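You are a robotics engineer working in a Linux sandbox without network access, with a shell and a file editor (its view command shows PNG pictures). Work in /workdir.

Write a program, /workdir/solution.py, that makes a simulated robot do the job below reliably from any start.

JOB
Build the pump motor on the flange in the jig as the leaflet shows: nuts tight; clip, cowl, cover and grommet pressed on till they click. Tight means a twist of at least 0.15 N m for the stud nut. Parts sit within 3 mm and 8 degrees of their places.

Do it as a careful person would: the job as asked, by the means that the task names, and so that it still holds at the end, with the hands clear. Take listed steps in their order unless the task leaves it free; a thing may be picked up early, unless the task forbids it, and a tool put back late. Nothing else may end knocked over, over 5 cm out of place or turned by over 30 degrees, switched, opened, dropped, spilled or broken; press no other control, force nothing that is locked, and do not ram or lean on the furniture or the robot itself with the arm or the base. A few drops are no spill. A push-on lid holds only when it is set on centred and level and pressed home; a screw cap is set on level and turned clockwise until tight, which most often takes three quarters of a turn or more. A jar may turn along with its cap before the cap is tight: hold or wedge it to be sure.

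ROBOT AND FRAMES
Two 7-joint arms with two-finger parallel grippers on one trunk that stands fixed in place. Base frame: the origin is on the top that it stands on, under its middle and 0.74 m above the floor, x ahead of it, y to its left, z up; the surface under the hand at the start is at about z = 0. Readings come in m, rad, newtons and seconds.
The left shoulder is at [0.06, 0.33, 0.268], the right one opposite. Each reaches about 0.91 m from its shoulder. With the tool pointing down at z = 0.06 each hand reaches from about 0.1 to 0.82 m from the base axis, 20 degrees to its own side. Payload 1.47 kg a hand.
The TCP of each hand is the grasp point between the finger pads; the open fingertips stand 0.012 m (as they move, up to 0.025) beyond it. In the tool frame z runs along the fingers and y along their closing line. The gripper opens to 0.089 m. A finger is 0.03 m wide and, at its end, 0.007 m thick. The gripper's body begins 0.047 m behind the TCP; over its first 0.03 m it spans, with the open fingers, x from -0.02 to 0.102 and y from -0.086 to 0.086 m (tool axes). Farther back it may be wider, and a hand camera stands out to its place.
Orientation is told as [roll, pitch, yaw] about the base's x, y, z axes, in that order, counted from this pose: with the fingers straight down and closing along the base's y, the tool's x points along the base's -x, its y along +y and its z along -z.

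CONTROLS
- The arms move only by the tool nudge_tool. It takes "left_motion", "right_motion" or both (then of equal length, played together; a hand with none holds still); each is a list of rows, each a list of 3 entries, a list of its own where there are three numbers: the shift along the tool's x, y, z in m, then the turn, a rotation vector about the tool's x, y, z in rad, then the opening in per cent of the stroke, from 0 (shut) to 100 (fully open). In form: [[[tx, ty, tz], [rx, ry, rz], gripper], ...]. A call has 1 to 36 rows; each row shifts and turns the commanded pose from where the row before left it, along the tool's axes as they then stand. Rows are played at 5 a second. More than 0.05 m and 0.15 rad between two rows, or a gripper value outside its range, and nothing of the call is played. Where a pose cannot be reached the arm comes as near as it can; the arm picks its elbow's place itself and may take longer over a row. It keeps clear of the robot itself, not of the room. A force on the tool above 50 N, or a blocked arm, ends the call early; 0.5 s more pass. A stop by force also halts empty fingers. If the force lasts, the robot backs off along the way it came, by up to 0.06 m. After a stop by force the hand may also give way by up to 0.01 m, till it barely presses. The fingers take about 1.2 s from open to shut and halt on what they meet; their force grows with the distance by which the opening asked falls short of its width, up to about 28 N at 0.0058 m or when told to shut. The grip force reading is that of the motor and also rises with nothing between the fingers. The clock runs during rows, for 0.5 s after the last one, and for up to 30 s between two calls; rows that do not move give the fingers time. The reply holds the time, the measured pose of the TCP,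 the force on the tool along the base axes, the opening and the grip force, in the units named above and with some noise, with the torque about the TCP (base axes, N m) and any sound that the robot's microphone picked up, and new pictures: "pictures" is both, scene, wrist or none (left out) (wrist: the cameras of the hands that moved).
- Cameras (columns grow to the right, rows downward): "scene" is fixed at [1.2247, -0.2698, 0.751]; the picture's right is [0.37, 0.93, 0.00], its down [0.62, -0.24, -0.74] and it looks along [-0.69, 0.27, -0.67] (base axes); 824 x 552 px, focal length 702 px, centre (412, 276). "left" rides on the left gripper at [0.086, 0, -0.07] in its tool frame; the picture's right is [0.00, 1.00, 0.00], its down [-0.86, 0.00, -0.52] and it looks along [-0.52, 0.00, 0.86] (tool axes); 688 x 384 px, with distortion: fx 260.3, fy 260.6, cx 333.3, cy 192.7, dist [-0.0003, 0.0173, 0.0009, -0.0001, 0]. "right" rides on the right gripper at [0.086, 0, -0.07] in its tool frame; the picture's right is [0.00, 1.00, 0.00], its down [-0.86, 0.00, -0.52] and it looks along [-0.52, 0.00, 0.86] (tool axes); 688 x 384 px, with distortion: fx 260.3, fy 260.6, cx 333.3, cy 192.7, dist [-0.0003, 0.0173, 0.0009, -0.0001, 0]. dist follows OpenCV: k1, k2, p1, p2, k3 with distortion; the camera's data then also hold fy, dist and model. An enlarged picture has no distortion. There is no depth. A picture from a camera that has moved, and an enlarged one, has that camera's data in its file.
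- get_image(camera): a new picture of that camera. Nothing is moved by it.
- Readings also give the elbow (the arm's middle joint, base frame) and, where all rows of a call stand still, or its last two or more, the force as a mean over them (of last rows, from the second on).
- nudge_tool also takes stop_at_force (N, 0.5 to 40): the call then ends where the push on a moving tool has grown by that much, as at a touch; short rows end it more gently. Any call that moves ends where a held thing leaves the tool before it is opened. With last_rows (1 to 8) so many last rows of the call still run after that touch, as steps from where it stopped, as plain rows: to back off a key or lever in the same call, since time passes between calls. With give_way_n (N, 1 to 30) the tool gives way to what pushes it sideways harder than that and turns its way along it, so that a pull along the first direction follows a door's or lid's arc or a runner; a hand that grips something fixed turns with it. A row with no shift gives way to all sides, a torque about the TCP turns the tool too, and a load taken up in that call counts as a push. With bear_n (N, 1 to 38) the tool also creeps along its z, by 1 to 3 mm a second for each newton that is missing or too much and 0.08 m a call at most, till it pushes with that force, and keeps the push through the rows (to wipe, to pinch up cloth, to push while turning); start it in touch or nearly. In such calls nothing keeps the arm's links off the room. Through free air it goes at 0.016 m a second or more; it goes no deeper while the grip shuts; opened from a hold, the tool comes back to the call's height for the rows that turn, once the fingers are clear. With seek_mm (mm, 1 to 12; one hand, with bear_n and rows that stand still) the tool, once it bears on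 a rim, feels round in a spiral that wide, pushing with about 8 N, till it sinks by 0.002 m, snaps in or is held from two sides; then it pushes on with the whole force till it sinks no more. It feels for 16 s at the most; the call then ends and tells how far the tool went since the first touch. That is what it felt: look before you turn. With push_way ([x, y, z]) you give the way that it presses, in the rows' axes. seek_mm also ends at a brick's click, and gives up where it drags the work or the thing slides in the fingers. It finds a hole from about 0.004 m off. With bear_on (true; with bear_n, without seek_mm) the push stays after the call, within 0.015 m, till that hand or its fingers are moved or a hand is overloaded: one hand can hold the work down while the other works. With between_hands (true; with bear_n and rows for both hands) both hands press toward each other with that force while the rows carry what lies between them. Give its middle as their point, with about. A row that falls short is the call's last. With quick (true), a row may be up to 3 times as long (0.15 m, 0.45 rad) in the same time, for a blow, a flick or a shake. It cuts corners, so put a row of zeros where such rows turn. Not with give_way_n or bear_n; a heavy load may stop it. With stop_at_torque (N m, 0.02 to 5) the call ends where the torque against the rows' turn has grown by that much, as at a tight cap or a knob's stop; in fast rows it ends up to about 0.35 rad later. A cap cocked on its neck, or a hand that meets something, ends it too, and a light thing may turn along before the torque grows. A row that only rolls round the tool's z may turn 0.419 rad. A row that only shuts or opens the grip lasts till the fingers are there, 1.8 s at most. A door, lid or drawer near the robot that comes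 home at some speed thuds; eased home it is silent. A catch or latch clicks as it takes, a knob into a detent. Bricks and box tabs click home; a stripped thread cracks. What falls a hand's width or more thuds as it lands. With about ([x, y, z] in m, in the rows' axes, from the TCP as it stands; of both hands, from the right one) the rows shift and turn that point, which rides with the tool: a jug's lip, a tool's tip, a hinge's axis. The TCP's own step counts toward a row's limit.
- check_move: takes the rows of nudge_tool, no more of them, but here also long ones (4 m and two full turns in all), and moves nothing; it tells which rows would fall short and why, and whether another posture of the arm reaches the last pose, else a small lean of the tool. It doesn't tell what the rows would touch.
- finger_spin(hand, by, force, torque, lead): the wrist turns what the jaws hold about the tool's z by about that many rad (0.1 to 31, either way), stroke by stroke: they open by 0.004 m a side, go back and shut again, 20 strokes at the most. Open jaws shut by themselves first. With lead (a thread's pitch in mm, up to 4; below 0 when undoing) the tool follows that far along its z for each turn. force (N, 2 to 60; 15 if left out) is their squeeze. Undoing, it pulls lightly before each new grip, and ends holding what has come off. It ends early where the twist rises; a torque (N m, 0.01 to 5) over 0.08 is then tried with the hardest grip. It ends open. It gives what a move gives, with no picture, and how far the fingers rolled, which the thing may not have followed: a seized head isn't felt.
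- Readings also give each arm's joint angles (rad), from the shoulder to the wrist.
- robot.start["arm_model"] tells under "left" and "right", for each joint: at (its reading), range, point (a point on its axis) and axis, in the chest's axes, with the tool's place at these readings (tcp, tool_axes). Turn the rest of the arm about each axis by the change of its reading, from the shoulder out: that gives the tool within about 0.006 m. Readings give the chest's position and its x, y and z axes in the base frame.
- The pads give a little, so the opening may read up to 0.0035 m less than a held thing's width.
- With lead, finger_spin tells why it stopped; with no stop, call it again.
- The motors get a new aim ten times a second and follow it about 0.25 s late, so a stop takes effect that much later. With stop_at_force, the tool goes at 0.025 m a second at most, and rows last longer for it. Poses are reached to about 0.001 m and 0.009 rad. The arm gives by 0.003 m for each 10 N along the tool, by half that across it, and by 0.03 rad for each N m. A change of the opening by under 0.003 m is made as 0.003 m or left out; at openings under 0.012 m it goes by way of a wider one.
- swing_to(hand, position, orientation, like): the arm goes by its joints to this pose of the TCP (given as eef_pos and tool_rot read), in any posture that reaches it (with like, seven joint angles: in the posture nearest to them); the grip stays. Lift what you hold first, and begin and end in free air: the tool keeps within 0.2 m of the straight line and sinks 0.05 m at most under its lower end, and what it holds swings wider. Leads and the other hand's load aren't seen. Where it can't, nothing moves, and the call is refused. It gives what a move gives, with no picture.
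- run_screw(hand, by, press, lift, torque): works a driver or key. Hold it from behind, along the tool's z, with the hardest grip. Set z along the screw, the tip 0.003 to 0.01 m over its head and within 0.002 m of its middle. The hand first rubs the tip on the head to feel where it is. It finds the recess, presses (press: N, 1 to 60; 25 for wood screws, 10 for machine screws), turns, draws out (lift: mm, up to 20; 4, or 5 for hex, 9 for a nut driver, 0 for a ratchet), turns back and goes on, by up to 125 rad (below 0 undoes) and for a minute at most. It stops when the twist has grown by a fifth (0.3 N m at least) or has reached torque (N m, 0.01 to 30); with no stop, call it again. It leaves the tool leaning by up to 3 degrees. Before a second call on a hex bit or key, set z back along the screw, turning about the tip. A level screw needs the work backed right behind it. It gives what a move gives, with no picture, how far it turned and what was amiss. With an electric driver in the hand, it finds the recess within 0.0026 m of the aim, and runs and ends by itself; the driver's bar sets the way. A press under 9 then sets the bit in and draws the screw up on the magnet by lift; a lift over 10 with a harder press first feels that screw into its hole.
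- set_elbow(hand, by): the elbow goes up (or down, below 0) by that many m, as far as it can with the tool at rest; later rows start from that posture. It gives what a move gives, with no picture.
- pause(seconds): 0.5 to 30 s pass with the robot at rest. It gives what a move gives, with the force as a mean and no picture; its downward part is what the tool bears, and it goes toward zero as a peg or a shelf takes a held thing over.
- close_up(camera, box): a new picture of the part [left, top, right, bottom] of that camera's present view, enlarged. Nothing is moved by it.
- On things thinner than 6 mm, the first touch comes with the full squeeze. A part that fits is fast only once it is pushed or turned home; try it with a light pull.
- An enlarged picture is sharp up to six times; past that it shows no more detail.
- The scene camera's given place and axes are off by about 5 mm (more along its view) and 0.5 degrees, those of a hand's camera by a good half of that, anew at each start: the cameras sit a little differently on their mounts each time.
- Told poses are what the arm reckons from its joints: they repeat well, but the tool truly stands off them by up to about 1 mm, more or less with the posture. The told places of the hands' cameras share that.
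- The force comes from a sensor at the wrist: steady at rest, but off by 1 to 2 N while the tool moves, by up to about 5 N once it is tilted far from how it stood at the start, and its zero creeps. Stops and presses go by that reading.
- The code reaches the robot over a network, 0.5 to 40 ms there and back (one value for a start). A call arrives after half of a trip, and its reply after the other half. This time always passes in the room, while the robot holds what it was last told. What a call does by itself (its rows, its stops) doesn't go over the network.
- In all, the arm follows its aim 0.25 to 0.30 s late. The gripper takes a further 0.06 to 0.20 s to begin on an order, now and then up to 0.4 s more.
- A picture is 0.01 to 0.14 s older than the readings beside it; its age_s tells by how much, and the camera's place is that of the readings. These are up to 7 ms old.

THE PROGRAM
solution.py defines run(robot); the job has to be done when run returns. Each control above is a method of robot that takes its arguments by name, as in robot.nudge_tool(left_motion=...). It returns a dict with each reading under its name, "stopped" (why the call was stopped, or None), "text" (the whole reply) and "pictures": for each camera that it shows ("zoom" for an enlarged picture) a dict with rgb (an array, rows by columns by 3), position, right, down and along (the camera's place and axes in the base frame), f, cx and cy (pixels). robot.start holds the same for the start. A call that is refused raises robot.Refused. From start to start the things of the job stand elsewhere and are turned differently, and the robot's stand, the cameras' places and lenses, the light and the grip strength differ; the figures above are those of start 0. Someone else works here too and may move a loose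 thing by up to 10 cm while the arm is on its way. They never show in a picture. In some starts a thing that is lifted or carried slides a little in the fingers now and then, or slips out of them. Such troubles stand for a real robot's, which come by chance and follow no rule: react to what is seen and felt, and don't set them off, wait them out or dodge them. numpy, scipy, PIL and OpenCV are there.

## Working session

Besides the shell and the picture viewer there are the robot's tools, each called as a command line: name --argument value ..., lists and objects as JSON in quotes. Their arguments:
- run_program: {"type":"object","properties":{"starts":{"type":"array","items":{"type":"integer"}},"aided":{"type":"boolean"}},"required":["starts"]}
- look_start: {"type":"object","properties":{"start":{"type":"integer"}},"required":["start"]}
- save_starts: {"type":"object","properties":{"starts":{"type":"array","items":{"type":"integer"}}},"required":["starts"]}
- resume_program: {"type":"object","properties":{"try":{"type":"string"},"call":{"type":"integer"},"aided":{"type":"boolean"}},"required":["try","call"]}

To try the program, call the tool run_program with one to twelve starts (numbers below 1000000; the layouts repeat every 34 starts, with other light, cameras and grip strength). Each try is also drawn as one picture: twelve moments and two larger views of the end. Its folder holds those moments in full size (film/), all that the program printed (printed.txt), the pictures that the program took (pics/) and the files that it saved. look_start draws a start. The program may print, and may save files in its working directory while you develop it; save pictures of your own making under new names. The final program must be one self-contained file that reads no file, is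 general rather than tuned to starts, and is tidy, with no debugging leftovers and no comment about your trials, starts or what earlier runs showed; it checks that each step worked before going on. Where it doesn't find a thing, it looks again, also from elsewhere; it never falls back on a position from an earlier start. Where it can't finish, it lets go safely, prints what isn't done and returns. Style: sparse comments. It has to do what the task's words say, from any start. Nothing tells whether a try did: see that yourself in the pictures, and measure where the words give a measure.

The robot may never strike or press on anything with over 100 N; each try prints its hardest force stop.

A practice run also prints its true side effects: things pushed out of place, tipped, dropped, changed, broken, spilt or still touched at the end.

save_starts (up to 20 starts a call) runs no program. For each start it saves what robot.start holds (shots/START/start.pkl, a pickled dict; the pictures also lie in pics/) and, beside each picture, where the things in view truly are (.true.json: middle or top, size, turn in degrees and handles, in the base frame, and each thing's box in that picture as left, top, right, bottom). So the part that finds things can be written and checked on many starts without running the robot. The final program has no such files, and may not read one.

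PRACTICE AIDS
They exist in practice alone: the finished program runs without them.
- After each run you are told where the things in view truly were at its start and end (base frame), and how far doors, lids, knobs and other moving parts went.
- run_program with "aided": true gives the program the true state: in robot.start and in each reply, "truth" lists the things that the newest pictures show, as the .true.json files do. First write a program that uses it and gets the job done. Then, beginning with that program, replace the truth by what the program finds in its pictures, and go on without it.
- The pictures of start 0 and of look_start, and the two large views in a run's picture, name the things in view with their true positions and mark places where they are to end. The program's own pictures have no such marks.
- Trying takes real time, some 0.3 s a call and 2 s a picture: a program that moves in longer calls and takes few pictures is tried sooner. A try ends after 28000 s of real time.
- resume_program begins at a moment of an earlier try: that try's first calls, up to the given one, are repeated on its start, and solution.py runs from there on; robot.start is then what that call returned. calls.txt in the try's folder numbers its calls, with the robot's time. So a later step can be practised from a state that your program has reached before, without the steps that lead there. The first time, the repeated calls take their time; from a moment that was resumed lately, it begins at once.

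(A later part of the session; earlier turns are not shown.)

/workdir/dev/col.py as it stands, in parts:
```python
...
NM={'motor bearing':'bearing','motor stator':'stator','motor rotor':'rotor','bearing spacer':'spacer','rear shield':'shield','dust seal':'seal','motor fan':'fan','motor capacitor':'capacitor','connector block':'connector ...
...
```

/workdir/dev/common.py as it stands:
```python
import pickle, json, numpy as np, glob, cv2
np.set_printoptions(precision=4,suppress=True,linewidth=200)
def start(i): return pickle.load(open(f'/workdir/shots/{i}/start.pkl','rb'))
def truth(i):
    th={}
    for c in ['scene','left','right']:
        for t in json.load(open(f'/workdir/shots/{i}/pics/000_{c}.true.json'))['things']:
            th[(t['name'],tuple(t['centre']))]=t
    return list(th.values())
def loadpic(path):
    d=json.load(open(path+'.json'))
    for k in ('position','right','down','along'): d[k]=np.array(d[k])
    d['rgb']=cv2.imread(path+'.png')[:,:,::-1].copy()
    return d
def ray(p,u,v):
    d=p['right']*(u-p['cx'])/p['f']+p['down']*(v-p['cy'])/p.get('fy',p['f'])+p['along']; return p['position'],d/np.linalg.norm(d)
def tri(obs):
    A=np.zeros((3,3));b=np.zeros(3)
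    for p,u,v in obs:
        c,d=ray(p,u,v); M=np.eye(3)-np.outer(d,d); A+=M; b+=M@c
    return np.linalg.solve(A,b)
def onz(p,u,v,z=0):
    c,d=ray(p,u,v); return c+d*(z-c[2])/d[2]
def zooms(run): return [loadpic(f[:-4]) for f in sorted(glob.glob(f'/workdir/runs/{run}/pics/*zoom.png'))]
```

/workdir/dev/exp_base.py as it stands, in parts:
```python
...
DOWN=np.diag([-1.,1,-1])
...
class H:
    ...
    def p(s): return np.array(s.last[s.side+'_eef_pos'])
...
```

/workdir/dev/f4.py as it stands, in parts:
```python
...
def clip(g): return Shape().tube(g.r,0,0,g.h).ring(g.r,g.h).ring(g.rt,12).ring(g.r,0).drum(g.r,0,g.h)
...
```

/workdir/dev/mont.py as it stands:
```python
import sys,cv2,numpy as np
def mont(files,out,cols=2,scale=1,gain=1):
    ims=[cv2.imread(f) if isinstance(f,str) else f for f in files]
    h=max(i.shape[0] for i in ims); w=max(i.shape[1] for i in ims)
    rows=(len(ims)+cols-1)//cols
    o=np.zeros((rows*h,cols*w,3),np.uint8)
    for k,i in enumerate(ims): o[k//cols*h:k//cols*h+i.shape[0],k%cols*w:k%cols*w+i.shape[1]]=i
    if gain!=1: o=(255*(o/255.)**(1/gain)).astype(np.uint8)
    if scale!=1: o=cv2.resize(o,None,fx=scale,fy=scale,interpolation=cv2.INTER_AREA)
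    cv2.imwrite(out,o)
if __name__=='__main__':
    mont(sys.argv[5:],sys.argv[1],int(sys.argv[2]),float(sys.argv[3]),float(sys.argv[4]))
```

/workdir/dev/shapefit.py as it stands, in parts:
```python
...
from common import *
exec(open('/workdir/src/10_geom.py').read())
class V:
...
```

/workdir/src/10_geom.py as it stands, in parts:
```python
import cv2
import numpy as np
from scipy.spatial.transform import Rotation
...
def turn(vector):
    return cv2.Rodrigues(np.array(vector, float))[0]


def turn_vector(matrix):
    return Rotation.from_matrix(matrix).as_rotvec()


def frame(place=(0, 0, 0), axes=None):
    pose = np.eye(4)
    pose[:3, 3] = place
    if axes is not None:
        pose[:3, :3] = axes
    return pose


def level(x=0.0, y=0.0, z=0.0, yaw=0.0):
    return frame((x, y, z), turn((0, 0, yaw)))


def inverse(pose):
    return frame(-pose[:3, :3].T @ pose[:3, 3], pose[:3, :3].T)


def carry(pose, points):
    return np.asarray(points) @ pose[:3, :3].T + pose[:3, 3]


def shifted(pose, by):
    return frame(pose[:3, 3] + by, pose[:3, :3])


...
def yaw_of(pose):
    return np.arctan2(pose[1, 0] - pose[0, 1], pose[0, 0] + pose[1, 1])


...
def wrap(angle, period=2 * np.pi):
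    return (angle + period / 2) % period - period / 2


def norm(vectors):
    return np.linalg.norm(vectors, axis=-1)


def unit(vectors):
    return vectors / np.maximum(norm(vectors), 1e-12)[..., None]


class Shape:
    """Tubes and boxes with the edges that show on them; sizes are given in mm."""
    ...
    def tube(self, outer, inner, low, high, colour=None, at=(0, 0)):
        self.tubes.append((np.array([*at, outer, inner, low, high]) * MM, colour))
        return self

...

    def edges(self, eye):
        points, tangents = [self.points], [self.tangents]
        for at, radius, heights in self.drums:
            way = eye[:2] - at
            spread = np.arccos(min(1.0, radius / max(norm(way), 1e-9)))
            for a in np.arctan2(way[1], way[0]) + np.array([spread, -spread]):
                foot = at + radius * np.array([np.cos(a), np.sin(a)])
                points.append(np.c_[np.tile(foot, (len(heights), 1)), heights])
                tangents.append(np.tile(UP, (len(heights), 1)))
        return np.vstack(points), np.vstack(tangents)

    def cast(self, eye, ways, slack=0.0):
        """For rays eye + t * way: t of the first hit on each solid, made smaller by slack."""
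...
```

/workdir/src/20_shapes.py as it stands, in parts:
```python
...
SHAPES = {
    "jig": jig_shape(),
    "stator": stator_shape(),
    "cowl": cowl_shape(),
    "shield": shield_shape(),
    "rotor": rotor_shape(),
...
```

```bash
cd /workdir
cat > src/30_arm.py <<'E'
# ---------------------------------------------------------------- the arms

def fingertip(opening):
    """How far the fingertips stand beyond the TCP."""
    return np.sqrt(0.055 ** 2 - (opening / 2 - 0.009) ** 2) - 0.03004


def grid(*axes):
    return np.stack(np.meshgrid(*axes, indexing="ij"), -1).reshape(-1, len(axes))


def gripper_balls(opening):
    """Balls (x, y, z, radius) that fill the gripper, in the tool frame."""
    face, tip = opening / 2 / MM, fingertip(opening) / MM
    finger = np.vstack([grid(np.linspace(-12, 12, 7), (0, 7), (0,), (0,)),
                        grid(np.linspace(-16, 16, 9), (0, 7), (-4, -9, -16, -24, -32, -40), (0,)),
                        grid((-5, 0, 5), (10,), (-11, -17, -23, -29, -35), (3,)),
                        grid((-5, 5), (9,), (-47,), (9,)),
                        grid((0,), (20,), (-62,), (11,))]) + (0, face, tip, 0)
    corner = np.array([0, 49 + 0.3 * opening / MM, -52 - 0.25 * opening / MM, 12])
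    finger = np.vstack([finger, corner, (corner + finger[-1]) / 2])
    body = np.vstack([grid((-6, 13), np.linspace(-39, 39, 7), (-61,), (15,)),
                      grid((2,), (-26, 0, 26), (-85,), (30,)), grid((0,), (-15, 15), (-120,), (40,)),
                      grid((-42,), (0,), (-93, -112), (19,)),
                      [(0, 0, -160, 52), (93, 0, -81, 21), (72, 0, -98, 12), (55, 0, -109, 12)]])
    return np.vstack([finger, finger * (1, -1, 1, 1), body]) * MM


def gripper_shape(opening):
    face, tip = opening / 2 / MM, fingertip(opening) / MM
    shape = Shape().box((-22, 29), (-54, 54), (-120, -45))
    for side in (-1, 1):
        shape.box((-16.5, 16.5), (side * (face + 0.2), side * (face + 14)), (tip - 41, tip + 0.3))
        shape.box((-15, 15), (side * (face - 1), side * (face + 40)), (tip - 75, tip - 38))
    return shape


class Arm:
    """Kinematics for many postures at once."""

    def __init__(self, start, side):
        model = start["arm_model"][side]
        chest = frame(start["chest position"], np.array(start["chest axes"]).T)
        self.zero, self.limits = np.array(model["at"]), np.array(model["range"])
        self.points, self.axes = carry(chest, model["point"]), unit(np.array(model["axis"]) @ chest[:3, :3].T)
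        self.tool = chest @ frame(model["tcp"], turn(turn_vector(np.array(model["tool_axes"]).T)))
        self.shoulder = self.points[0]
        self.cross = np.cross(np.eye(3), self.axes[:, None])
        self.links, self.balls = self.body()

    def body(self):
        shoulder, top, elbow, wrist, hand = self.points[[1, 2, 3, 5, 6]]
        forearm = self.axes[4] * ((elbow - wrist) @ self.axes[4])
        balls = [(0, shoulder * (1, 1, share), 0.06) for share in (0.1, 0.3, 0.5, 0.7)]
        for side in (-1, 0, 1):
            balls += [(2, shoulder + side * 0.065 * self.axes[1], 0.062),
                      (2, shoulder + 0.3 * (top - shoulder) + side * 0.06 * self.axes[1], 0.056),
                      (3, elbow + side * 0.055 * self.axes[3], 0.058),
                      (4, wrist + 0.85 * forearm + side * 0.04 * self.axes[3], 0.055),
                      (5, wrist + side * 0.04 * self.axes[5], 0.05),
                      (5, wrist + 0.2 * forearm + side * 0.035 * self.axes[5], 0.048)]
        balls += [(2, shoulder + share * (top - shoulder), 0.06) for share in (0.55, 0.8)]
        balls += [(4, wrist + share * forearm, 0.052) for share in (0.42, 0.62)]
        balls += [(6, hand - back * self.tool[:3, 2], 0.05) for back in (0.01, 0.06, 0.11)]
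        return np.array([ball[0] for ball in balls]), np.array([[*ball[1], ball[2]] for ball in balls])

    def chain(self, joints):
        angles = (np.atleast_2d(joints) - self.zero)[..., None, None]
        steps = np.tile(np.eye(4), (len(angles), 8, 1, 1))
        turns = np.eye(3) + np.sin(angles) * self.cross + (1 - np.cos(angles)) * (self.cross @ self.cross)
        steps[:, 1:, :3, :3] = turns
        steps[:, 1:, :3, 3] = self.points - (turns @ self.points[..., None])[..., 0]
        for i in range(2, 8):
            steps[:, i] = steps[:, i - 1] @ steps[:, i]
        return steps

    def poses(self, joints):
        return self.chain(joints)[:, 7] @ self.tool

    def bulk(self, joints):
        """The arm's balls, without the gripper's, for each posture."""
        links = self.chain(joints)[:, self.links]
        centres = (links[..., :3, :3] @ self.balls[:, :3, None])[..., 0] + links[..., :3, 3]
        return np.concatenate([centres, np.broadcast_to(self.balls[:, 3:], (*centres.shape[:2], 1))], -1)

    def guess(self, poses, swivel):
        way = poses[:, :2, 3] - 0.25 * poses[:, :2, 2] - self.shoulder[:2]
        joints = np.tile([0.0, 0.0, swivel, 1.5, 0.0, 1.4, 0.0], (len(poses), 1))
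        joints[:, 0] = np.arctan2(way[:, 1], way[:, 0]) * np.sign(self.axes[0, 2]) - swivel
        tools = self.poses(joints)
        roll = np.einsum("nij,ni->nj", tools[:, :3, :2], poses[:, :3, 0])
        joints[:, 6] = np.arctan2(roll[:, 1], roll[:, 0]) * np.sign(self.axes[6] @ self.tool[:3, 2])
        return joints

    def solve(self, poses, joints):
        """Postures that reach the poses with the third joint left as given, and which of them do."""
        joints = np.array(np.broadcast_to(joints, (len(poses), 7)))
        for _ in range(30):
            links = self.chain(joints)
            tools = links[:, 7] @ self.tool
            swing = turn_vector(poses[:, :3, :3] @ tools[:, :3, :3].transpose(0, 2, 1))
            error = np.c_[poses[:, :3, 3] - tools[:, :3, 3], 0.3 * swing]
            if norm(error).max() < 1e-4:
                break
            axes = (links[:, :7, :3, :3] @ self.axes[..., None])[..., 0]
            points = (links[:, :7, :3, :3] @ self.points[..., None])[..., 0] + links[:, :7, :3, 3]
            slopes = np.concatenate([np.cross(axes, tools[:, None, :3, 3] - points), 0.3 * axes], -1)
            slopes[:, 2] = 0
            square = slopes.transpose(0, 2, 1) @ slopes + 1e-4 * np.eye(6)
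            step = (slopes @ np.linalg.solve(square, error[..., None]))[..., 0]
            joints += step / np.maximum(np.abs(step).max(1, keepdims=True) / 0.4, 1)
            joints[:, 6] = wrap(joints[:, 6])
        return joints, (norm(error) < 1e-3) & (self.slack(joints) > 0.06)

    def slack(self, joints):
        """How far the postures keep from the joints' ends and from a straight elbow."""
        ends = np.minimum(joints - self.limits[:, 0], self.limits[:, 1] - joints).min(-1)
        return np.minimum(ends, 2.5 - joints[..., 3])
E
cat > dev/lib.py <<'E'
import sys,glob,time; sys.path.insert(0,'/workdir/dev')
from common import *
from mont import mont
for _f in sorted(glob.glob('/workdir/src/[1-8]*.py')): exec(compile(open(_f).read(),_f,'exec'))
E
cat > dev/t2.py <<'E'
from lib import *
ims=[]
for i in (15,7,10,2):
    s=start(i); p=s['pictures']['scene']; im=p['rgb'][:,:,::-1].copy(); A=np.c_[p['right'],p['down'],p['along']]
    for side in ('left','right'):
        a=Arm(s,side); q=np.array(s[side+'_joint angles']); T=a.poses(q)[0]; g=gripper_balls(.089); b=np.vstack([a.bulk(q)[0],np.c_[carry(T,g[:,:3]),g[:,3]]])
        m=np.zeros(im.shape[:2],np.uint8)
        for x in b:
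            c=(x[:3]-p['position'])@A
            if c[2]>.1: cv2.circle(m,(int(c[0]/c[2]*p['f']+p['cx']),int(c[1]/c[2]*p['f']+p['cy'])),int(x[3]/c[2]*p['f']),1,-1)
        cv2.drawContours(im,cv2.findContours(m,cv2.RETR_LIST,cv2.CHAIN_APPROX_NONE)[0],-1,(0,0,255) if side=='left' else (255,0,0),1)
        P=np.array([frame((x,y,.1),turn((0,0,w))@DOWN) for x,y,w in grid((.2,.4,.6,.75),(a.shoulder[1]*.7,),(0,1.5,3))])
        t=time.time(); q,ok=a.solve(P,a.guess(P,0)); 
        if i==15: print(time.time()-t,np.c_[q,ok].round(2))
    ims.append(im)
mont(ims,'/workdir/pics/m0.png',2)
E
python3 dev/t2.py
```

```text
0.001373291015625 [[ 0.62 -1.13  0.    3.19 -0.    1.08 -2.53  0.  ]
 [ 0.62 -1.13  0.    3.19 -0.    1.08 -1.03  0.  ]
 [ 0.62 -1.13  0.    3.19 -0.    1.08  0.47  0.  ]
 [ 0.28 -0.17  0.    2.63  0.    0.68 -2.86  0.  ]
 [ 0.28 -0.17  0.    2.63  0.    0.68 -1.36  0.  ]
 [ 0.28 -0.17  0.    2.63  0.    0.68  0.14  0.  ]
 [ 0.18  0.41  0.    1.88  0.    0.85 -2.96  1.  ]
 [ 0.18  0.41  0.    1.88  0.    0.85 -1.46  1.  ]
 [ 0.18  0.41  0.    1.88  0.    0.85  0.04  1.  ]
 [ 0.14  0.98  0.    0.93  0.    1.23 -3.    0.  ]
 [ 0.14  0.98  0.    0.93  0.    1.23 -1.5   1.  ]
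 [ 0.14  0.98  0.    0.93  0.    1.23  0.    1.  ]]
0.0012040138244628906 [[ 0.62 -1.13  0.    3.19 -0.    1.08 -2.53  0.  ]
 [ 0.62 -1.13  0.    3.19 -0.    1.08  2.26  0.  ]
 [ 0.62 -1.13  0.    3.19 -0.    1.08  0.76  0.  ]
 [ 0.28 -0.17  0.    2.63 -0.    0.68 -2.86  0.  ]
 [ 0.28 -0.17  0.    2.63 -0.    0.68  1.93  0.  ]
 [ 0.28 -0.17  0.    2.63 -0.    0.68  0.42  0.  ]
 [ 0.18  0.41  0.    1.88 -0.    0.85 -2.96  1.  ]
 [ 0.18  0.41  0.    1.88 -0.    0.85  1.82  1.  ]
 [ 0.18  0.41  0.    1.88 -0.    0.85  0.32  1.  ]
 [ 0.14  0.98  0.    0.93 -0.    1.23 -3.    0.  ]
 [ 0.14  0.98  0.    0.93 -0.    1.23  1.78  1.  ]
 [ 0.14  0.98  0.    0.93 -0.    1.23  0.28  1.  ]]
```

View /workdir/pics/m0.png

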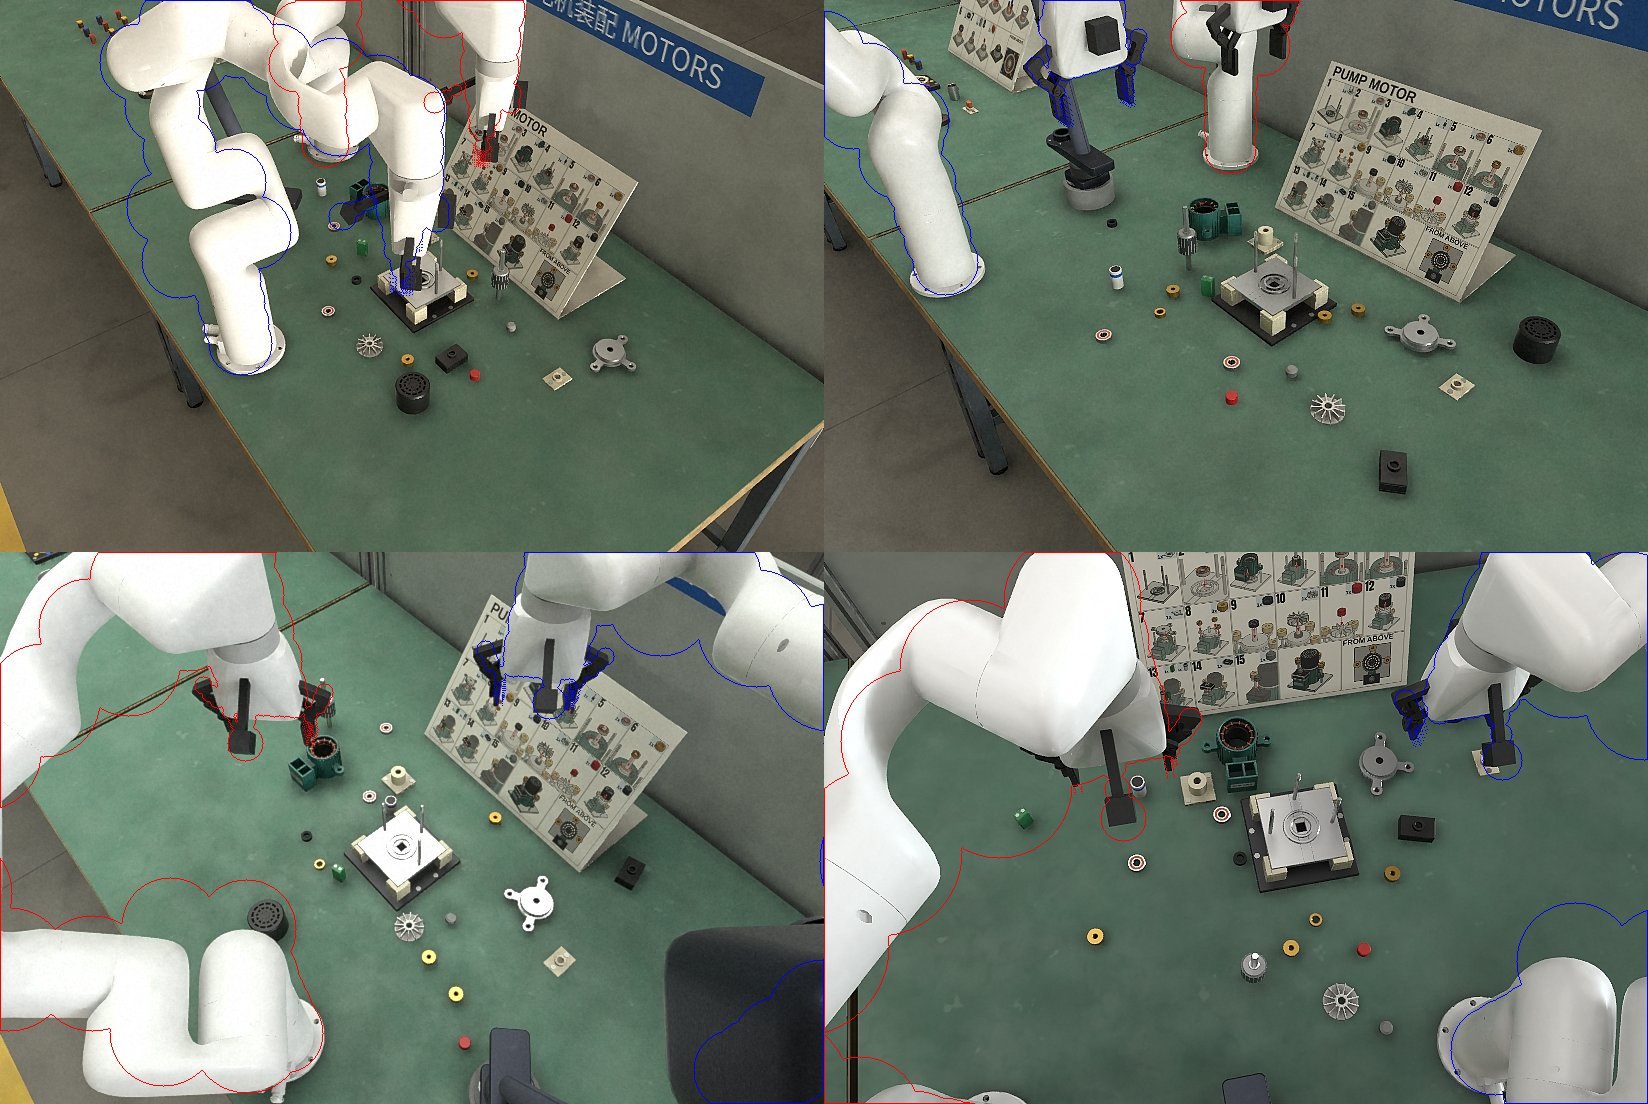

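```bash
cd /workdir && python3 - <<'E'
s=open('src/30_arm.py').read()
a=s.index("        for side in (-1, 0, 1):\n            balls += [(2"); b=s.index("        balls += [(6, hand")
s=s[:a]+'''        upper, (across, bend, tilt) = top - shoulder, self.axes[[1, 3, 5]] * BULGES[:, None]
        balls += [(1, shoulder, 0.062), (3, elbow, 0.06), (4, elbow + 0.07 * bend, 0.058), (5, wrist, 0.055)]
        balls += [(2, shoulder + share * upper + off * across, 0.058)
                  for share, off in ((0, 0.085), (0.2, 0.08), (0.38, 0.04), (0.55, 0), (0.78, 0))]
        balls += [(4, wrist + share * forearm + off * bend, 0.052)
                  for share, off in ((0.88, 0.06), (0.75, 0.02), (0.58, 0), (0.42, 0))]
        balls += [(5, wrist + share * forearm + off * tilt, 0.048) for share, off in ((0.28, 0.03), (0.14, 0.06), (0, 0.06))]
'''+s[b:]
s=s.replace("np.minimum(ends, 2.5 - joints[..., 3])","np.minimum(ends, 1.4 - np.abs(joints[..., 3] - 1.6))").replace("and from a straight elbow","and from a straight or folded elbow")
open('src/30_arm.py','w').write(s)
E
sed -i 's/^ims=\[\]/ims=[]; BULGES=np.array([1,1,1.])/; s/for i in (15,7,10,2)/for i in (15,8,10,11)/; s/if i==15/if 0/' dev/t2.py && python3 dev/t2.py && python3 dev/mont.py pics/m0.png 1 0.8 1 pics/m0.png
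```

```text
Traceback (most recent call last):
  File "/workdir/dev/t2.py", line 6, in <module>
    a=Arm(s,side); q=np.array(s[side+'_joint angles']); T=a.poses(q)[0]; g=gripper_balls(.089); b=np.vstack([a.bulk(q)[0],np.c_[carry(T,g[:,:3]),g[:,3]]])
  File "/workdir/src/30_arm.py", line 49, in __init__
    self.links, self.balls = self.body()
                             ~~~~~~~~~^^
  File "/workdir/src/30_arm.py", line 55, in body
    upper, (across, bend, tilt) = top - shoulder, self.axes[[1, 3, 5]] * BULGES[:, None]
                                                                         ^^^^^^
NameError: name 'BULGES' is not defined
```

View /workdir/pics/m0.png

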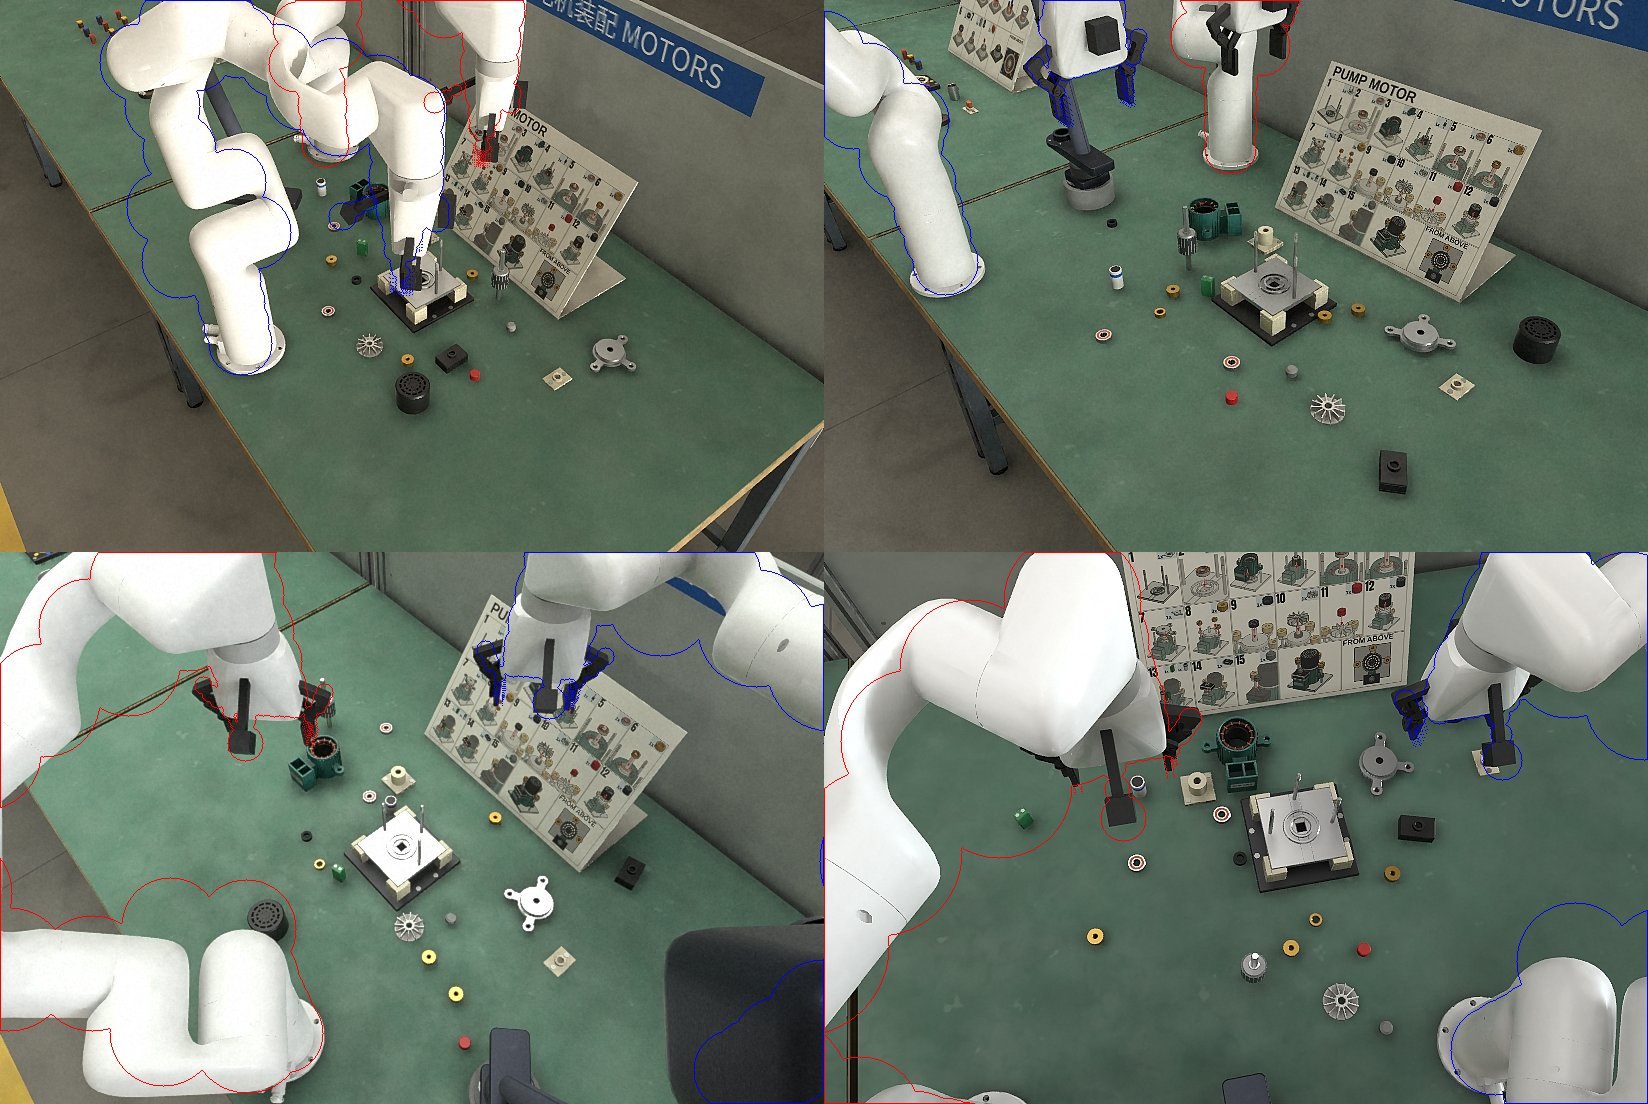

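```bash
cd /workdir && cat > dev/t2.py <<'E'
import lib; from lib import *
import itertools
for B in itertools.product((1,-1),repeat=3):
  lib.BULGES=np.array(B,float); tot={'left':0,'right':0}
  for i in range(20):
    s=start(i); p=s['pictures']['scene']; A=np.c_[p['right'],p['down'],p['along']]; l=np.log(p['rgb']+4.); green=l[...,1]-l[...,0]>.15
    for side in tot:
        a=Arm(s,side); b=a.bulk(np.array(s[side+'_joint angles']))[0]; m=np.zeros(green.shape,np.uint8)
        for x in b:
            c=(x[:3]-p['position'])@A
            if c[2]>.1: cv2.circle(m,(int(c[0]/c[2]*p['f']+p['cx']),int(c[1]/c[2]*p['f']+p['cy'])),int(x[3]/c[2]*p['f']),1,-1)
        tot[side]+=int(green[m>0].sum())
  print(B,tot)
E
python3 dev/t2.py
```

```text
(1, 1, 1) {'left': 45853, 'right': 39112}
(1, 1, -1) {'left': 65032, 'right': 33985}
(1, -1, 1) {'left': 65514, 'right': 40596}
(1, -1, -1) {'left': 84693, 'right': 35469}
(-1, 1, 1) {'left': 35951, 'right': 81233}
(-1, 1, -1) {'left': 55130, 'right': 76106}
(-1, -1, 1) {'left': 56863, 'right': 82717}
(-1, -1, -1) {'left': 76042, 'right': 77590}
```

```bash
cd /workdir && python3 - <<'E'
s=open('src/30_arm.py').read()
s=s.replace("""        upper, (across, bend, tilt) = top - shoulder, self.axes[[1, 3, 5]] * BULGES[:, None]
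""","""        upper = top - shoulder
        across, bend, tilt = self.axes[[1, 3, 5]] * np.sign(self.axes[0, 2]) * np.array([[1], [-1], [-1]])
""")
open('src/30_arm.py','w').write(s)
s=open('src/10_geom.py').read()
s=s.replace('''    def edges(self, eye):''','''    @cached_property
    def bounds(self):
        """The radius and the height of an upright cylinder round the shape."""
        radii = [np.hypot(*t[:2]) + t[2] for t, _ in self.tubes] + [norm(np.abs(b[:, :2]).max(0)) for b, _ in self.boxes]
        return max(radii), max([t[5] for t, _ in self.tubes] + [b[1, 2] for b, _ in self.boxes])

    @cached_property
    def colours(self):
        return [colour for _, colour in self.tubes + self.boxes]

    def edges(self, eye):''').replace("import cv2\n","from functools import cached_property\n\nimport cv2\n")
s=s.rstrip()+'''


class Thing:
    def __init__(self, name, pose, shape=None):
        self.name, self.pose, self.shape = name, pose, shape or SHAPES[name]

    @property
    def place(self):
        return self.pose[:3, 3]

    @property
    def middle(self):
        return carry(self.pose, (0, 0, self.shape.bounds[1] / 2))

    @property
    def size(self):
        """The radius of a ball round the middle that holds the thing."""
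        return np.hypot(self.shape.bounds[0], self.shape.bounds[1] / 2)

    def distance(self, points):
        return self.shape.distance(carry(inverse(self.pose), points))
'''
open('src/10_geom.py','w').write(s)
s=open('src/20_shapes.py').read().rstrip()+'''
COUNTS = dict.fromkeys(SHAPES, 1) | {"bearing": 2, "nut": 3}
PERIODS = {"jig": np.pi / 2, "stator": 2 * np.pi, "shield": 2 * np.pi,
           "stand": np.pi, "socket": np.pi, "cover": np.pi, "connector": np.pi}


def mast():
    foot = Shape().tube(52, 0, 0, 95).box((-122, 79), (-30, 30), (95, 125)).tube(42, 0, 95, 135, at=(-82, 0))
    return [Thing("mast", frame(), foot),
            Thing("mast", frame((-0.004, 0, 0.1), turn((0, -0.255, 0))), Shape().tube(26, 0, 0, 900))]


def leaflet(pose):
    sheet, foot = Shape().box((-222, 222), (-2, 8), (0, 305)), Shape().box((-222, 222), (0, 190), (0, 4))
    return [Thing("leaflet", pose @ frame(axes=turn((-0.51, 0, 0))), sheet),
            Thing("leaflet", pose, foot.box((-200, 200), (100, 190), (0, 160)))]
'''
open('src/20_shapes.py','w').write(s)
E
cat > src/40_views.py <<'E'
# ---------------------------------------------------------------- pictures

# Mean and spread of log(R/G), log(B/G) and log(G), each counted from the bench's.
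COLOURS = {
    "bench": [(0, 0, 0, 0.05, 0.04, 0.13), (0, 0, -0.3, 0.08, 0.06, 0.35)],
    "black": [(0.22, 0.1, -1.15, 0.13, 0.11, 0.5)],
    "plate": [(0.22, 0.1, -1.1, 0.13, 0.11, 0.5)],
    "steel": [(0.23, 0.12, 0.15, 0.06, 0.06, 0.45), (0.14, 0.06, -0.5, 0.1, 0.08, 0.5)],
    "ribbed": [(0.15, 0.08, -0.7, 0.12, 0.09, 0.7)],
    "white": [(0.23, 0.1, 0.25, 0.06, 0.06, 0.45)],
    "grey": [(0.23, 0.12, -0.1, 0.06, 0.05, 0.3)],
    "beige": [(0.28, -0.06, 0.3, 0.06, 0.08, 0.35)],
    "paper": [(0.27, 0.03, 0.25, 0.05, 0.05, 0.25)],
    "brass": [(0.42, -0.7, -0.2, 0.13, 0.28, 0.55)],
    "orange": [(0.75, -0.2, 0.05, 0.25, 0.22, 0.3)],
    "copper": [(0.6, -0.05, -1.1, 0.4, 0.2, 0.5)],
    "red": [(1.3, 0.03, -0.85, 0.3, 0.15, 0.45)],
    "teal": [(-0.6, 0.02, -0.75, 0.28, 0.09, 0.55)],
    "green": [(-0.52, -0.3, -0.2, 0.2, 0.1, 0.35)],
    "blue": [(-0.2, 0.7, -0.7, 0.3, 0.25, 0.35)],
}


def sample(image, pixels):
    spots = pixels.reshape(len(pixels), -1, 2).astype(np.float32)
    values = cv2.remap(image, spots, None, cv2.INTER_LINEAR, borderMode=cv2.BORDER_REPLICATE)
    return values.reshape(*pixels.shape[:-1], *image.shape[2:])


def blurred(image, sigma):
    return cv2.GaussianBlur(image, (0, 0), sigma)


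def grown(mask, by):
    return cv2.dilate(mask.astype(np.uint8), cv2.getStructuringElement(cv2.MORPH_ELLIPSE, (2 * by + 1,) * 2)) > 0


def picture_pose(picture):
    axes = np.c_[picture["right"], picture["down"], picture["along"]]
    return frame(picture["position"], turn(turn_vector(axes)))


class Mount:
    """How a camera truly sits against its told place, and how the bench looks to it."""

    def __init__(self, picture):
        self.pose = frame()
        logs = np.log(picture["rgb"][::3, ::3].reshape(-1, 3) + 4.0)
        green = (np.abs(logs[:, 1] - logs[:, 0] - 0.3) < 0.15) & (logs[:, 1] - logs[:, 2] > 0.03)
        self.bench = np.median(logs[green], 0) if green.mean() > 0.03 else np.log([95.0, 121.0, 104.0])


class View:
    def __init__(self, picture, mount):
        self.rgb, self.mount, self.told = picture["rgb"], mount, picture_pose(picture)
        self.focal, self.centre = picture["f"], np.array([picture["cx"], picture["cy"]]) - 0.5
        self.size = np.array(self.rgb.shape[1::-1])
        self.screens, self.balls, self.matches = [], np.zeros((0, 4)), {}

    @property
    def pose(self):
        return self.told @ self.mount.pose

    @property
    def eye(self):
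        return self.pose[:3, 3]

    def pixels(self, points):
        seen = carry(inverse(self.pose), points)
        return seen[..., :2] / np.maximum(seen[..., 2:], 1e-3) * self.focal + self.centre

    def rays(self, pixels):
        flat = (pixels - self.centre) / self.focal
        return np.concatenate([flat, np.ones_like(flat[..., :1])], -1) @ self.pose[:3, :3].T

    def point(self, pixel, height):
        way = self.rays(pixel)
        return self.eye + way * (height - self.eye[2]) / way[..., 2:]

    def scale(self, point):
        """Pixels to the metre at a point."""
        return self.focal / max((point - self.eye) @ self.pose[:3, 2], 0.02)

    def inside(self, pixels, margin=0):
        return ((pixels >= margin) & (pixels <= self.size - 1 - margin)).all(-1)

    def hits(self, thing, pixels):
        back = inverse(thing.pose)
        return thing.shape.cast(carry(back, self.eye), self.rays(pixels) @ back[:3, :3].T)

    def box(self, thing):
        radius, height = thing.shape.bounds
        corners = self.pixels(carry(thing.pose, grid((-radius, radius), (-radius, radius), (0, height))))
        return corners.min(0), corners.max(0)

    def outline(self, thing):
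        mask = np.zeros(self.rgb.shape[:2], bool)
        low, high = (np.clip(corner, 0, self.size).astype(int) for corner in self.box(thing))
        if (high > low).all():
            count = np.minimum(high - low, 140)
            spots = grid((np.arange(count[1]) + 0.5) / count[1], (np.arange(count[0]) + 0.5) / count[0])[:, ::-1]
            hit = np.isfinite(self.hits(thing, low + spots * (high - low) - 0.5)).any(0).reshape(count[::-1])
            mask[low[1]:high[1], low[0]:high[0]] = cv2.resize(hit.astype(np.uint8), tuple(high - low)) > 0
        return mask

    @cached_property
    def robot(self):
        """Where the robot stands in the picture."""
        mask = np.zeros(self.rgb.shape[:2], np.uint8)
        for ball, pixel in zip(self.balls, self.pixels(self.balls[:, :3])):
            way = ball[:3] - self.eye
            if way @ self.pose[:3, 2] > 0.5 * norm(way):
                radius = (ball[3] + 0.008) * self.scale(ball[:3]) * norm(way) / (way @ self.pose[:3, 2])
                cv2.circle(mask, tuple(int(x) for x in pixel), int(radius), 1, -1)
        for screen in self.screens:
            mask |= grown(self.outline(screen), 5)
        return mask > 0

    @cached_property
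    def tones(self):
        return blurred(np.sqrt(self.rgb.astype(np.float32) / 255), 0.8)

    @cached_property
    def tints(self):
        logs = np.log(blurred(self.rgb.astype(np.float32), 0.6) + 4) - self.mount.bench.astype(np.float32)
        tints = np.dstack([logs[..., 0] - logs[..., 1], logs[..., 2] - logs[..., 1], logs[..., 1]])
        coarse = cv2.resize(tints, None, fx=0.125, fy=0.125, interpolation=cv2.INTER_AREA)
        drift = np.zeros_like(coarse)
        for spread, sigma in (((0.08, 0.07, 0.5), 25), ((0.06, 0.05, 0.25), 7)):
            weights = np.exp(-0.5 * (((coarse - drift) / np.float32(spread)) ** 2).sum(-1, keepdims=True))
            drift += blurred((coarse - drift) * weights, sigma) / (blurred(weights, sigma)[..., None] + 0.03)
        return tints - cv2.resize(drift, tuple(self.size))

    def density(self, colour):
        total = 0
        for row in np.float32(COLOURS[colour]):
            far = cv2.transform(np.square((self.tints - row[:3]) / row[3:]), np.ones((1, 3)))
            total = total + (1 + far / 12) ** -7.5 / (15.7 * row[3:].prod())
        return total / len(COLOURS[colour])

    @cached_property
    def bench(self):
        return self.density("bench")

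    def match(self, colour):
        """For each pixel, the chance that it has this colour rather than the bench's or any other."""
        if colour not in self.matches:
            if colour == "bench":
                self.matches[colour] = self.bench / (self.bench + 2)
            else:
                density = self.density(colour)
                self.matches[colour] = density / (density + 0.5 * self.bench + 0.12)
        return self.matches[colour]


# ---------------------------------------------------------------- finding things by colour and outline

def likeness(view, thing, masked, reach):
    """The best agreement with the picture within reach of the thing's place, and the pose that has it."""
    low, high = view.box(thing)
    step = int(max(np.ceil(np.sqrt((high - low).prod()) / 36), 1))
    if step > 60:
        return 0.0, thing.pose
    columns, rows = (np.arange(int(low[i]) - 3 * step, high[i] + 3 * step, step) for i in (0, 1))
    spots = grid(rows, columns)[:, ::-1]
    hits = view.hits(thing, spots)
    body = np.isfinite(hits).any(0)
    halo = grown(body.reshape(len(rows), -1), 2).ravel() & ~body
    colours = np.array(thing.shape.colours, object)[hits.argmin(0)]
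    span = reach * view.scale(thing.middle)
    stride = int(max(span // 4, 1))
    shifts = grid(*[np.arange(-int(span / stride + 0.5), int(span / stride + 0.5) + 1) * stride] * 2)

    def total(image, chosen):
        pixels = spots[chosen] + shifts[:, None]
        x, y = np.clip(pixels, 0, view.size - 1).transpose(2, 0, 1)
        shown = view.inside(pixels) & ~masked[y, x]
        return (image[y, x] * shown).sum(1), shown.sum(1)

    sums = [total(view.match(colour), body & (colours == colour)) for colour in set(colours[body]) - {None}]
    agree, shown = np.sum(sums, 0)
    bench, around = total(view.match("bench"), halo)
    hidden = (body & (colours != None)).sum() - shown
    scores = agree / (shown + 0.3 * hidden + 0.8 * (around - bench) + 1e-6)
    best = scores.argmax()
    moved = view.point(view.pixels(thing.middle) + shifts[best], thing.middle[2]) - thing.middle
    return scores[best], shifted(thing.pose, moved)


def settle(view, thing, masked, reach):
    """Tries the places within reach and all turns."""
    name, period = thing.name, PERIODS.get(thing.name)
    yaws = np.arange(0, period, 0.27) if period else [0.0]
    score, pose = max((likeness(view, Thing(name, level(*thing.place, yaw)), masked, reach) for yaw in yaws),
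                      key=lambda found: found[0])
    for share in (0.3, 0.1):
        yaws = np.array([-0.35, 0, 0.35]) * share if period else [0.0]
        score, pose = max((likeness(view, Thing(name, pose @ level(yaw=yaw)), masked, reach * share) for yaw in yaws),
                          key=lambda found: found[0])
    return score, Thing(name, pose)


def candidates(view, name, masked, area, count):
    """Places in the area (x, y, radius) where a patch of the thing's colours stands out."""
    shape = SHAPES[name]
    colours, height, width = LOOKS.get(name, (shape.colours[:1], shape.bounds[1] / 2, shape.bounds[0]))
    cell = max(width / 4, 0.002)
    steps = np.arange(-area[2] - 3 * width, area[2] + 3 * width, cell)
    points = grid(area[0] + steps, area[1] + steps, (height,)).reshape(len(steps), len(steps), 3)
    pixels = view.pixels(points)
    paint = sample(np.max([view.match(colour) for colour in colours], 0) * ~masked, pixels) * view.inside(pixels)
    paint = blurred(paint, 0.55 * width / cell) - blurred(paint, 1.5 * width / cell)
    near = np.ones((2 * int(width / cell) + 1,) * 2, np.uint8)
    peaks = (paint >= cv2.dilate(paint, near)) & (paint > 0.1) & (norm(points[..., :2] - area[:2]) < area[2])
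    return [point * (1, 1, 0) for point in points[peaks][np.argsort(-paint[peaks])[:count]]]


# What stands out in a thing of several colours: these colours, at this height, over this radius.
LOOKS = {
    "jig": (["plate", "steel", "beige"], 0.02, 0.075),
    "stator": (["teal", "black"], 0.04, 0.04),
    "shield": (["steel"], 0.014, 0.03),
    "rotor": (["ribbed", "steel"], 0.06, 0.018),
    "stand": (["beige"], 0.01, 0.024),
    "socket": (["beige"], 0.002, 0.018),
    "cover": (["black"], 0.012, 0.022),
    "capacitor": (["white", "blue", "black"], 0.02, 0.012),
    "bearing": (["orange"], 0.008, 0.012),
}


def spot(view, name, masked, area, count=5):
    """Likely things of this kind in the area, the likeliest first, with their scores."""
    reach = {"stator": 0.035, "jig": 0.03, "rotor": 0.016}.get(name, 0.01)
    found = [settle(view, Thing(name, frame(place)), masked, reach) for place in candidates(view, name, masked, area, count)]
    return sorted(found, key=lambda item: -item[0])
E
cat > dev/t3.py <<'E'
from lib import *
from col import NM
def tpose(t):
    n=NM[t['name']]; T=level(*t['centre'][:2],0,np.radians(t['yaw']))
    return n,T@level(0,{'stator':.0185,'shield':-.0125}.get(n,0))
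def mkview(s,cam='scene'):
    p=s['pictures'][cam]; v=View(p,Mount(p)); v.screens=mast(); B=[]
    for side in ('left','right'):
        a=Arm(s,side); q=np.array(s[side+'_joint angles']); T=a.poses(q)[0]; g=gripper_balls(.089); B+=[a.bulk(q)[0],np.c_[carry(T,g[:,:3]),g[:,3]]]
    v.balls=np.vstack(B); return v
if __name__=='__main__':
  ims=[]
  for i in map(int,sys.argv[1:]):
    s=start(i); v=mkview(s); t=time.time(); f=spot(v,'jig',v.robot,np.array([.45,0,.4])); 
    print(i,round(time.time()-t,1),[(round(a,2),b.place[:2].round(3).tolist(),round(np.degrees(yaw_of(b.pose)))) for a,b in f[:3]])
    ims.append((np.dstack([v.match('bench'),v.match('paper'),v.robot])*255).astype(np.uint8))
  mont(ims[:6],'/workdir/pics/m0.png',3,.5)
E
python3 dev/t3.py 8 4 9 10 15 17 0 1 2 3 5 6 7 11 12 13 14 16 18 19 | sed 's/np.float64//g'
```

```text
Traceback (most recent call last):
  File "/workdir/dev/t3.py", line 14, in <module>
    s=start(i); v=mkview(s); t=time.time(); f=spot(v,'jig',v.robot,np.array([.45,0,.4]));
                                              ~~~~^^^^^^^^^^^^^^^^^^^^^^^^^^^^^^^^^^^^^^
  File "/workdir/src/40_views.py", line 235, in spot
    found = [settle(view, Thing(name, frame(place)), masked, reach) for place in candidates(view, name, masked, area, count)]
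             ~~~~~~^^^^^^^^^^^^^^^^^^^^^^^^^^^^^^^^^^^^^^^^^^^^^^^^
  File "/workdir/src/40_views.py", line 194, in settle
    score, pose = max((likeness(view, Thing(name, level(*thing.place, yaw)), masked, reach) for yaw in yaws),
                  ~~~^^^^^^^^^^^^^^^^^^^^^^^^^^^^^^^^^^^^^^^^^^^^^^^^^^^^^^^^^^^^^^^^^^^^^^^^^^^^^^^^^^^^^^^^
  File "/workdir/src/40_views.py", line 194, in <genexpr>
    score, pose = max((likeness(view, Thing(name, level(*thing.place, yaw)), masked, reach) for yaw in yaws),
                       ~~~~~~~~^^^^^^^^^^^^^^^^^^^^^^^^^^^^^^^^^^^^^^^^^^^^^^^^^^^^^^^^^^^^
  File "/workdir/src/40_views.py", line 180, in likeness
    sums = [total(view.match(colour), body & (colours == colour)) for colour in set(colours[body]) - {None}]
            ~~~~~^^^^^^^^^^^^^^^^^^^^^^^^^^^^^^^^^^^^^^^^^^^^^^^^
  File "/workdir/src/40_views.py", line 177, in total
    shown = view.inside(pixels) & ~masked[y, x]
                                   ~~~~~~^^^^^^
IndexError: arrays used as indices must be of integer (or boolean) type
```

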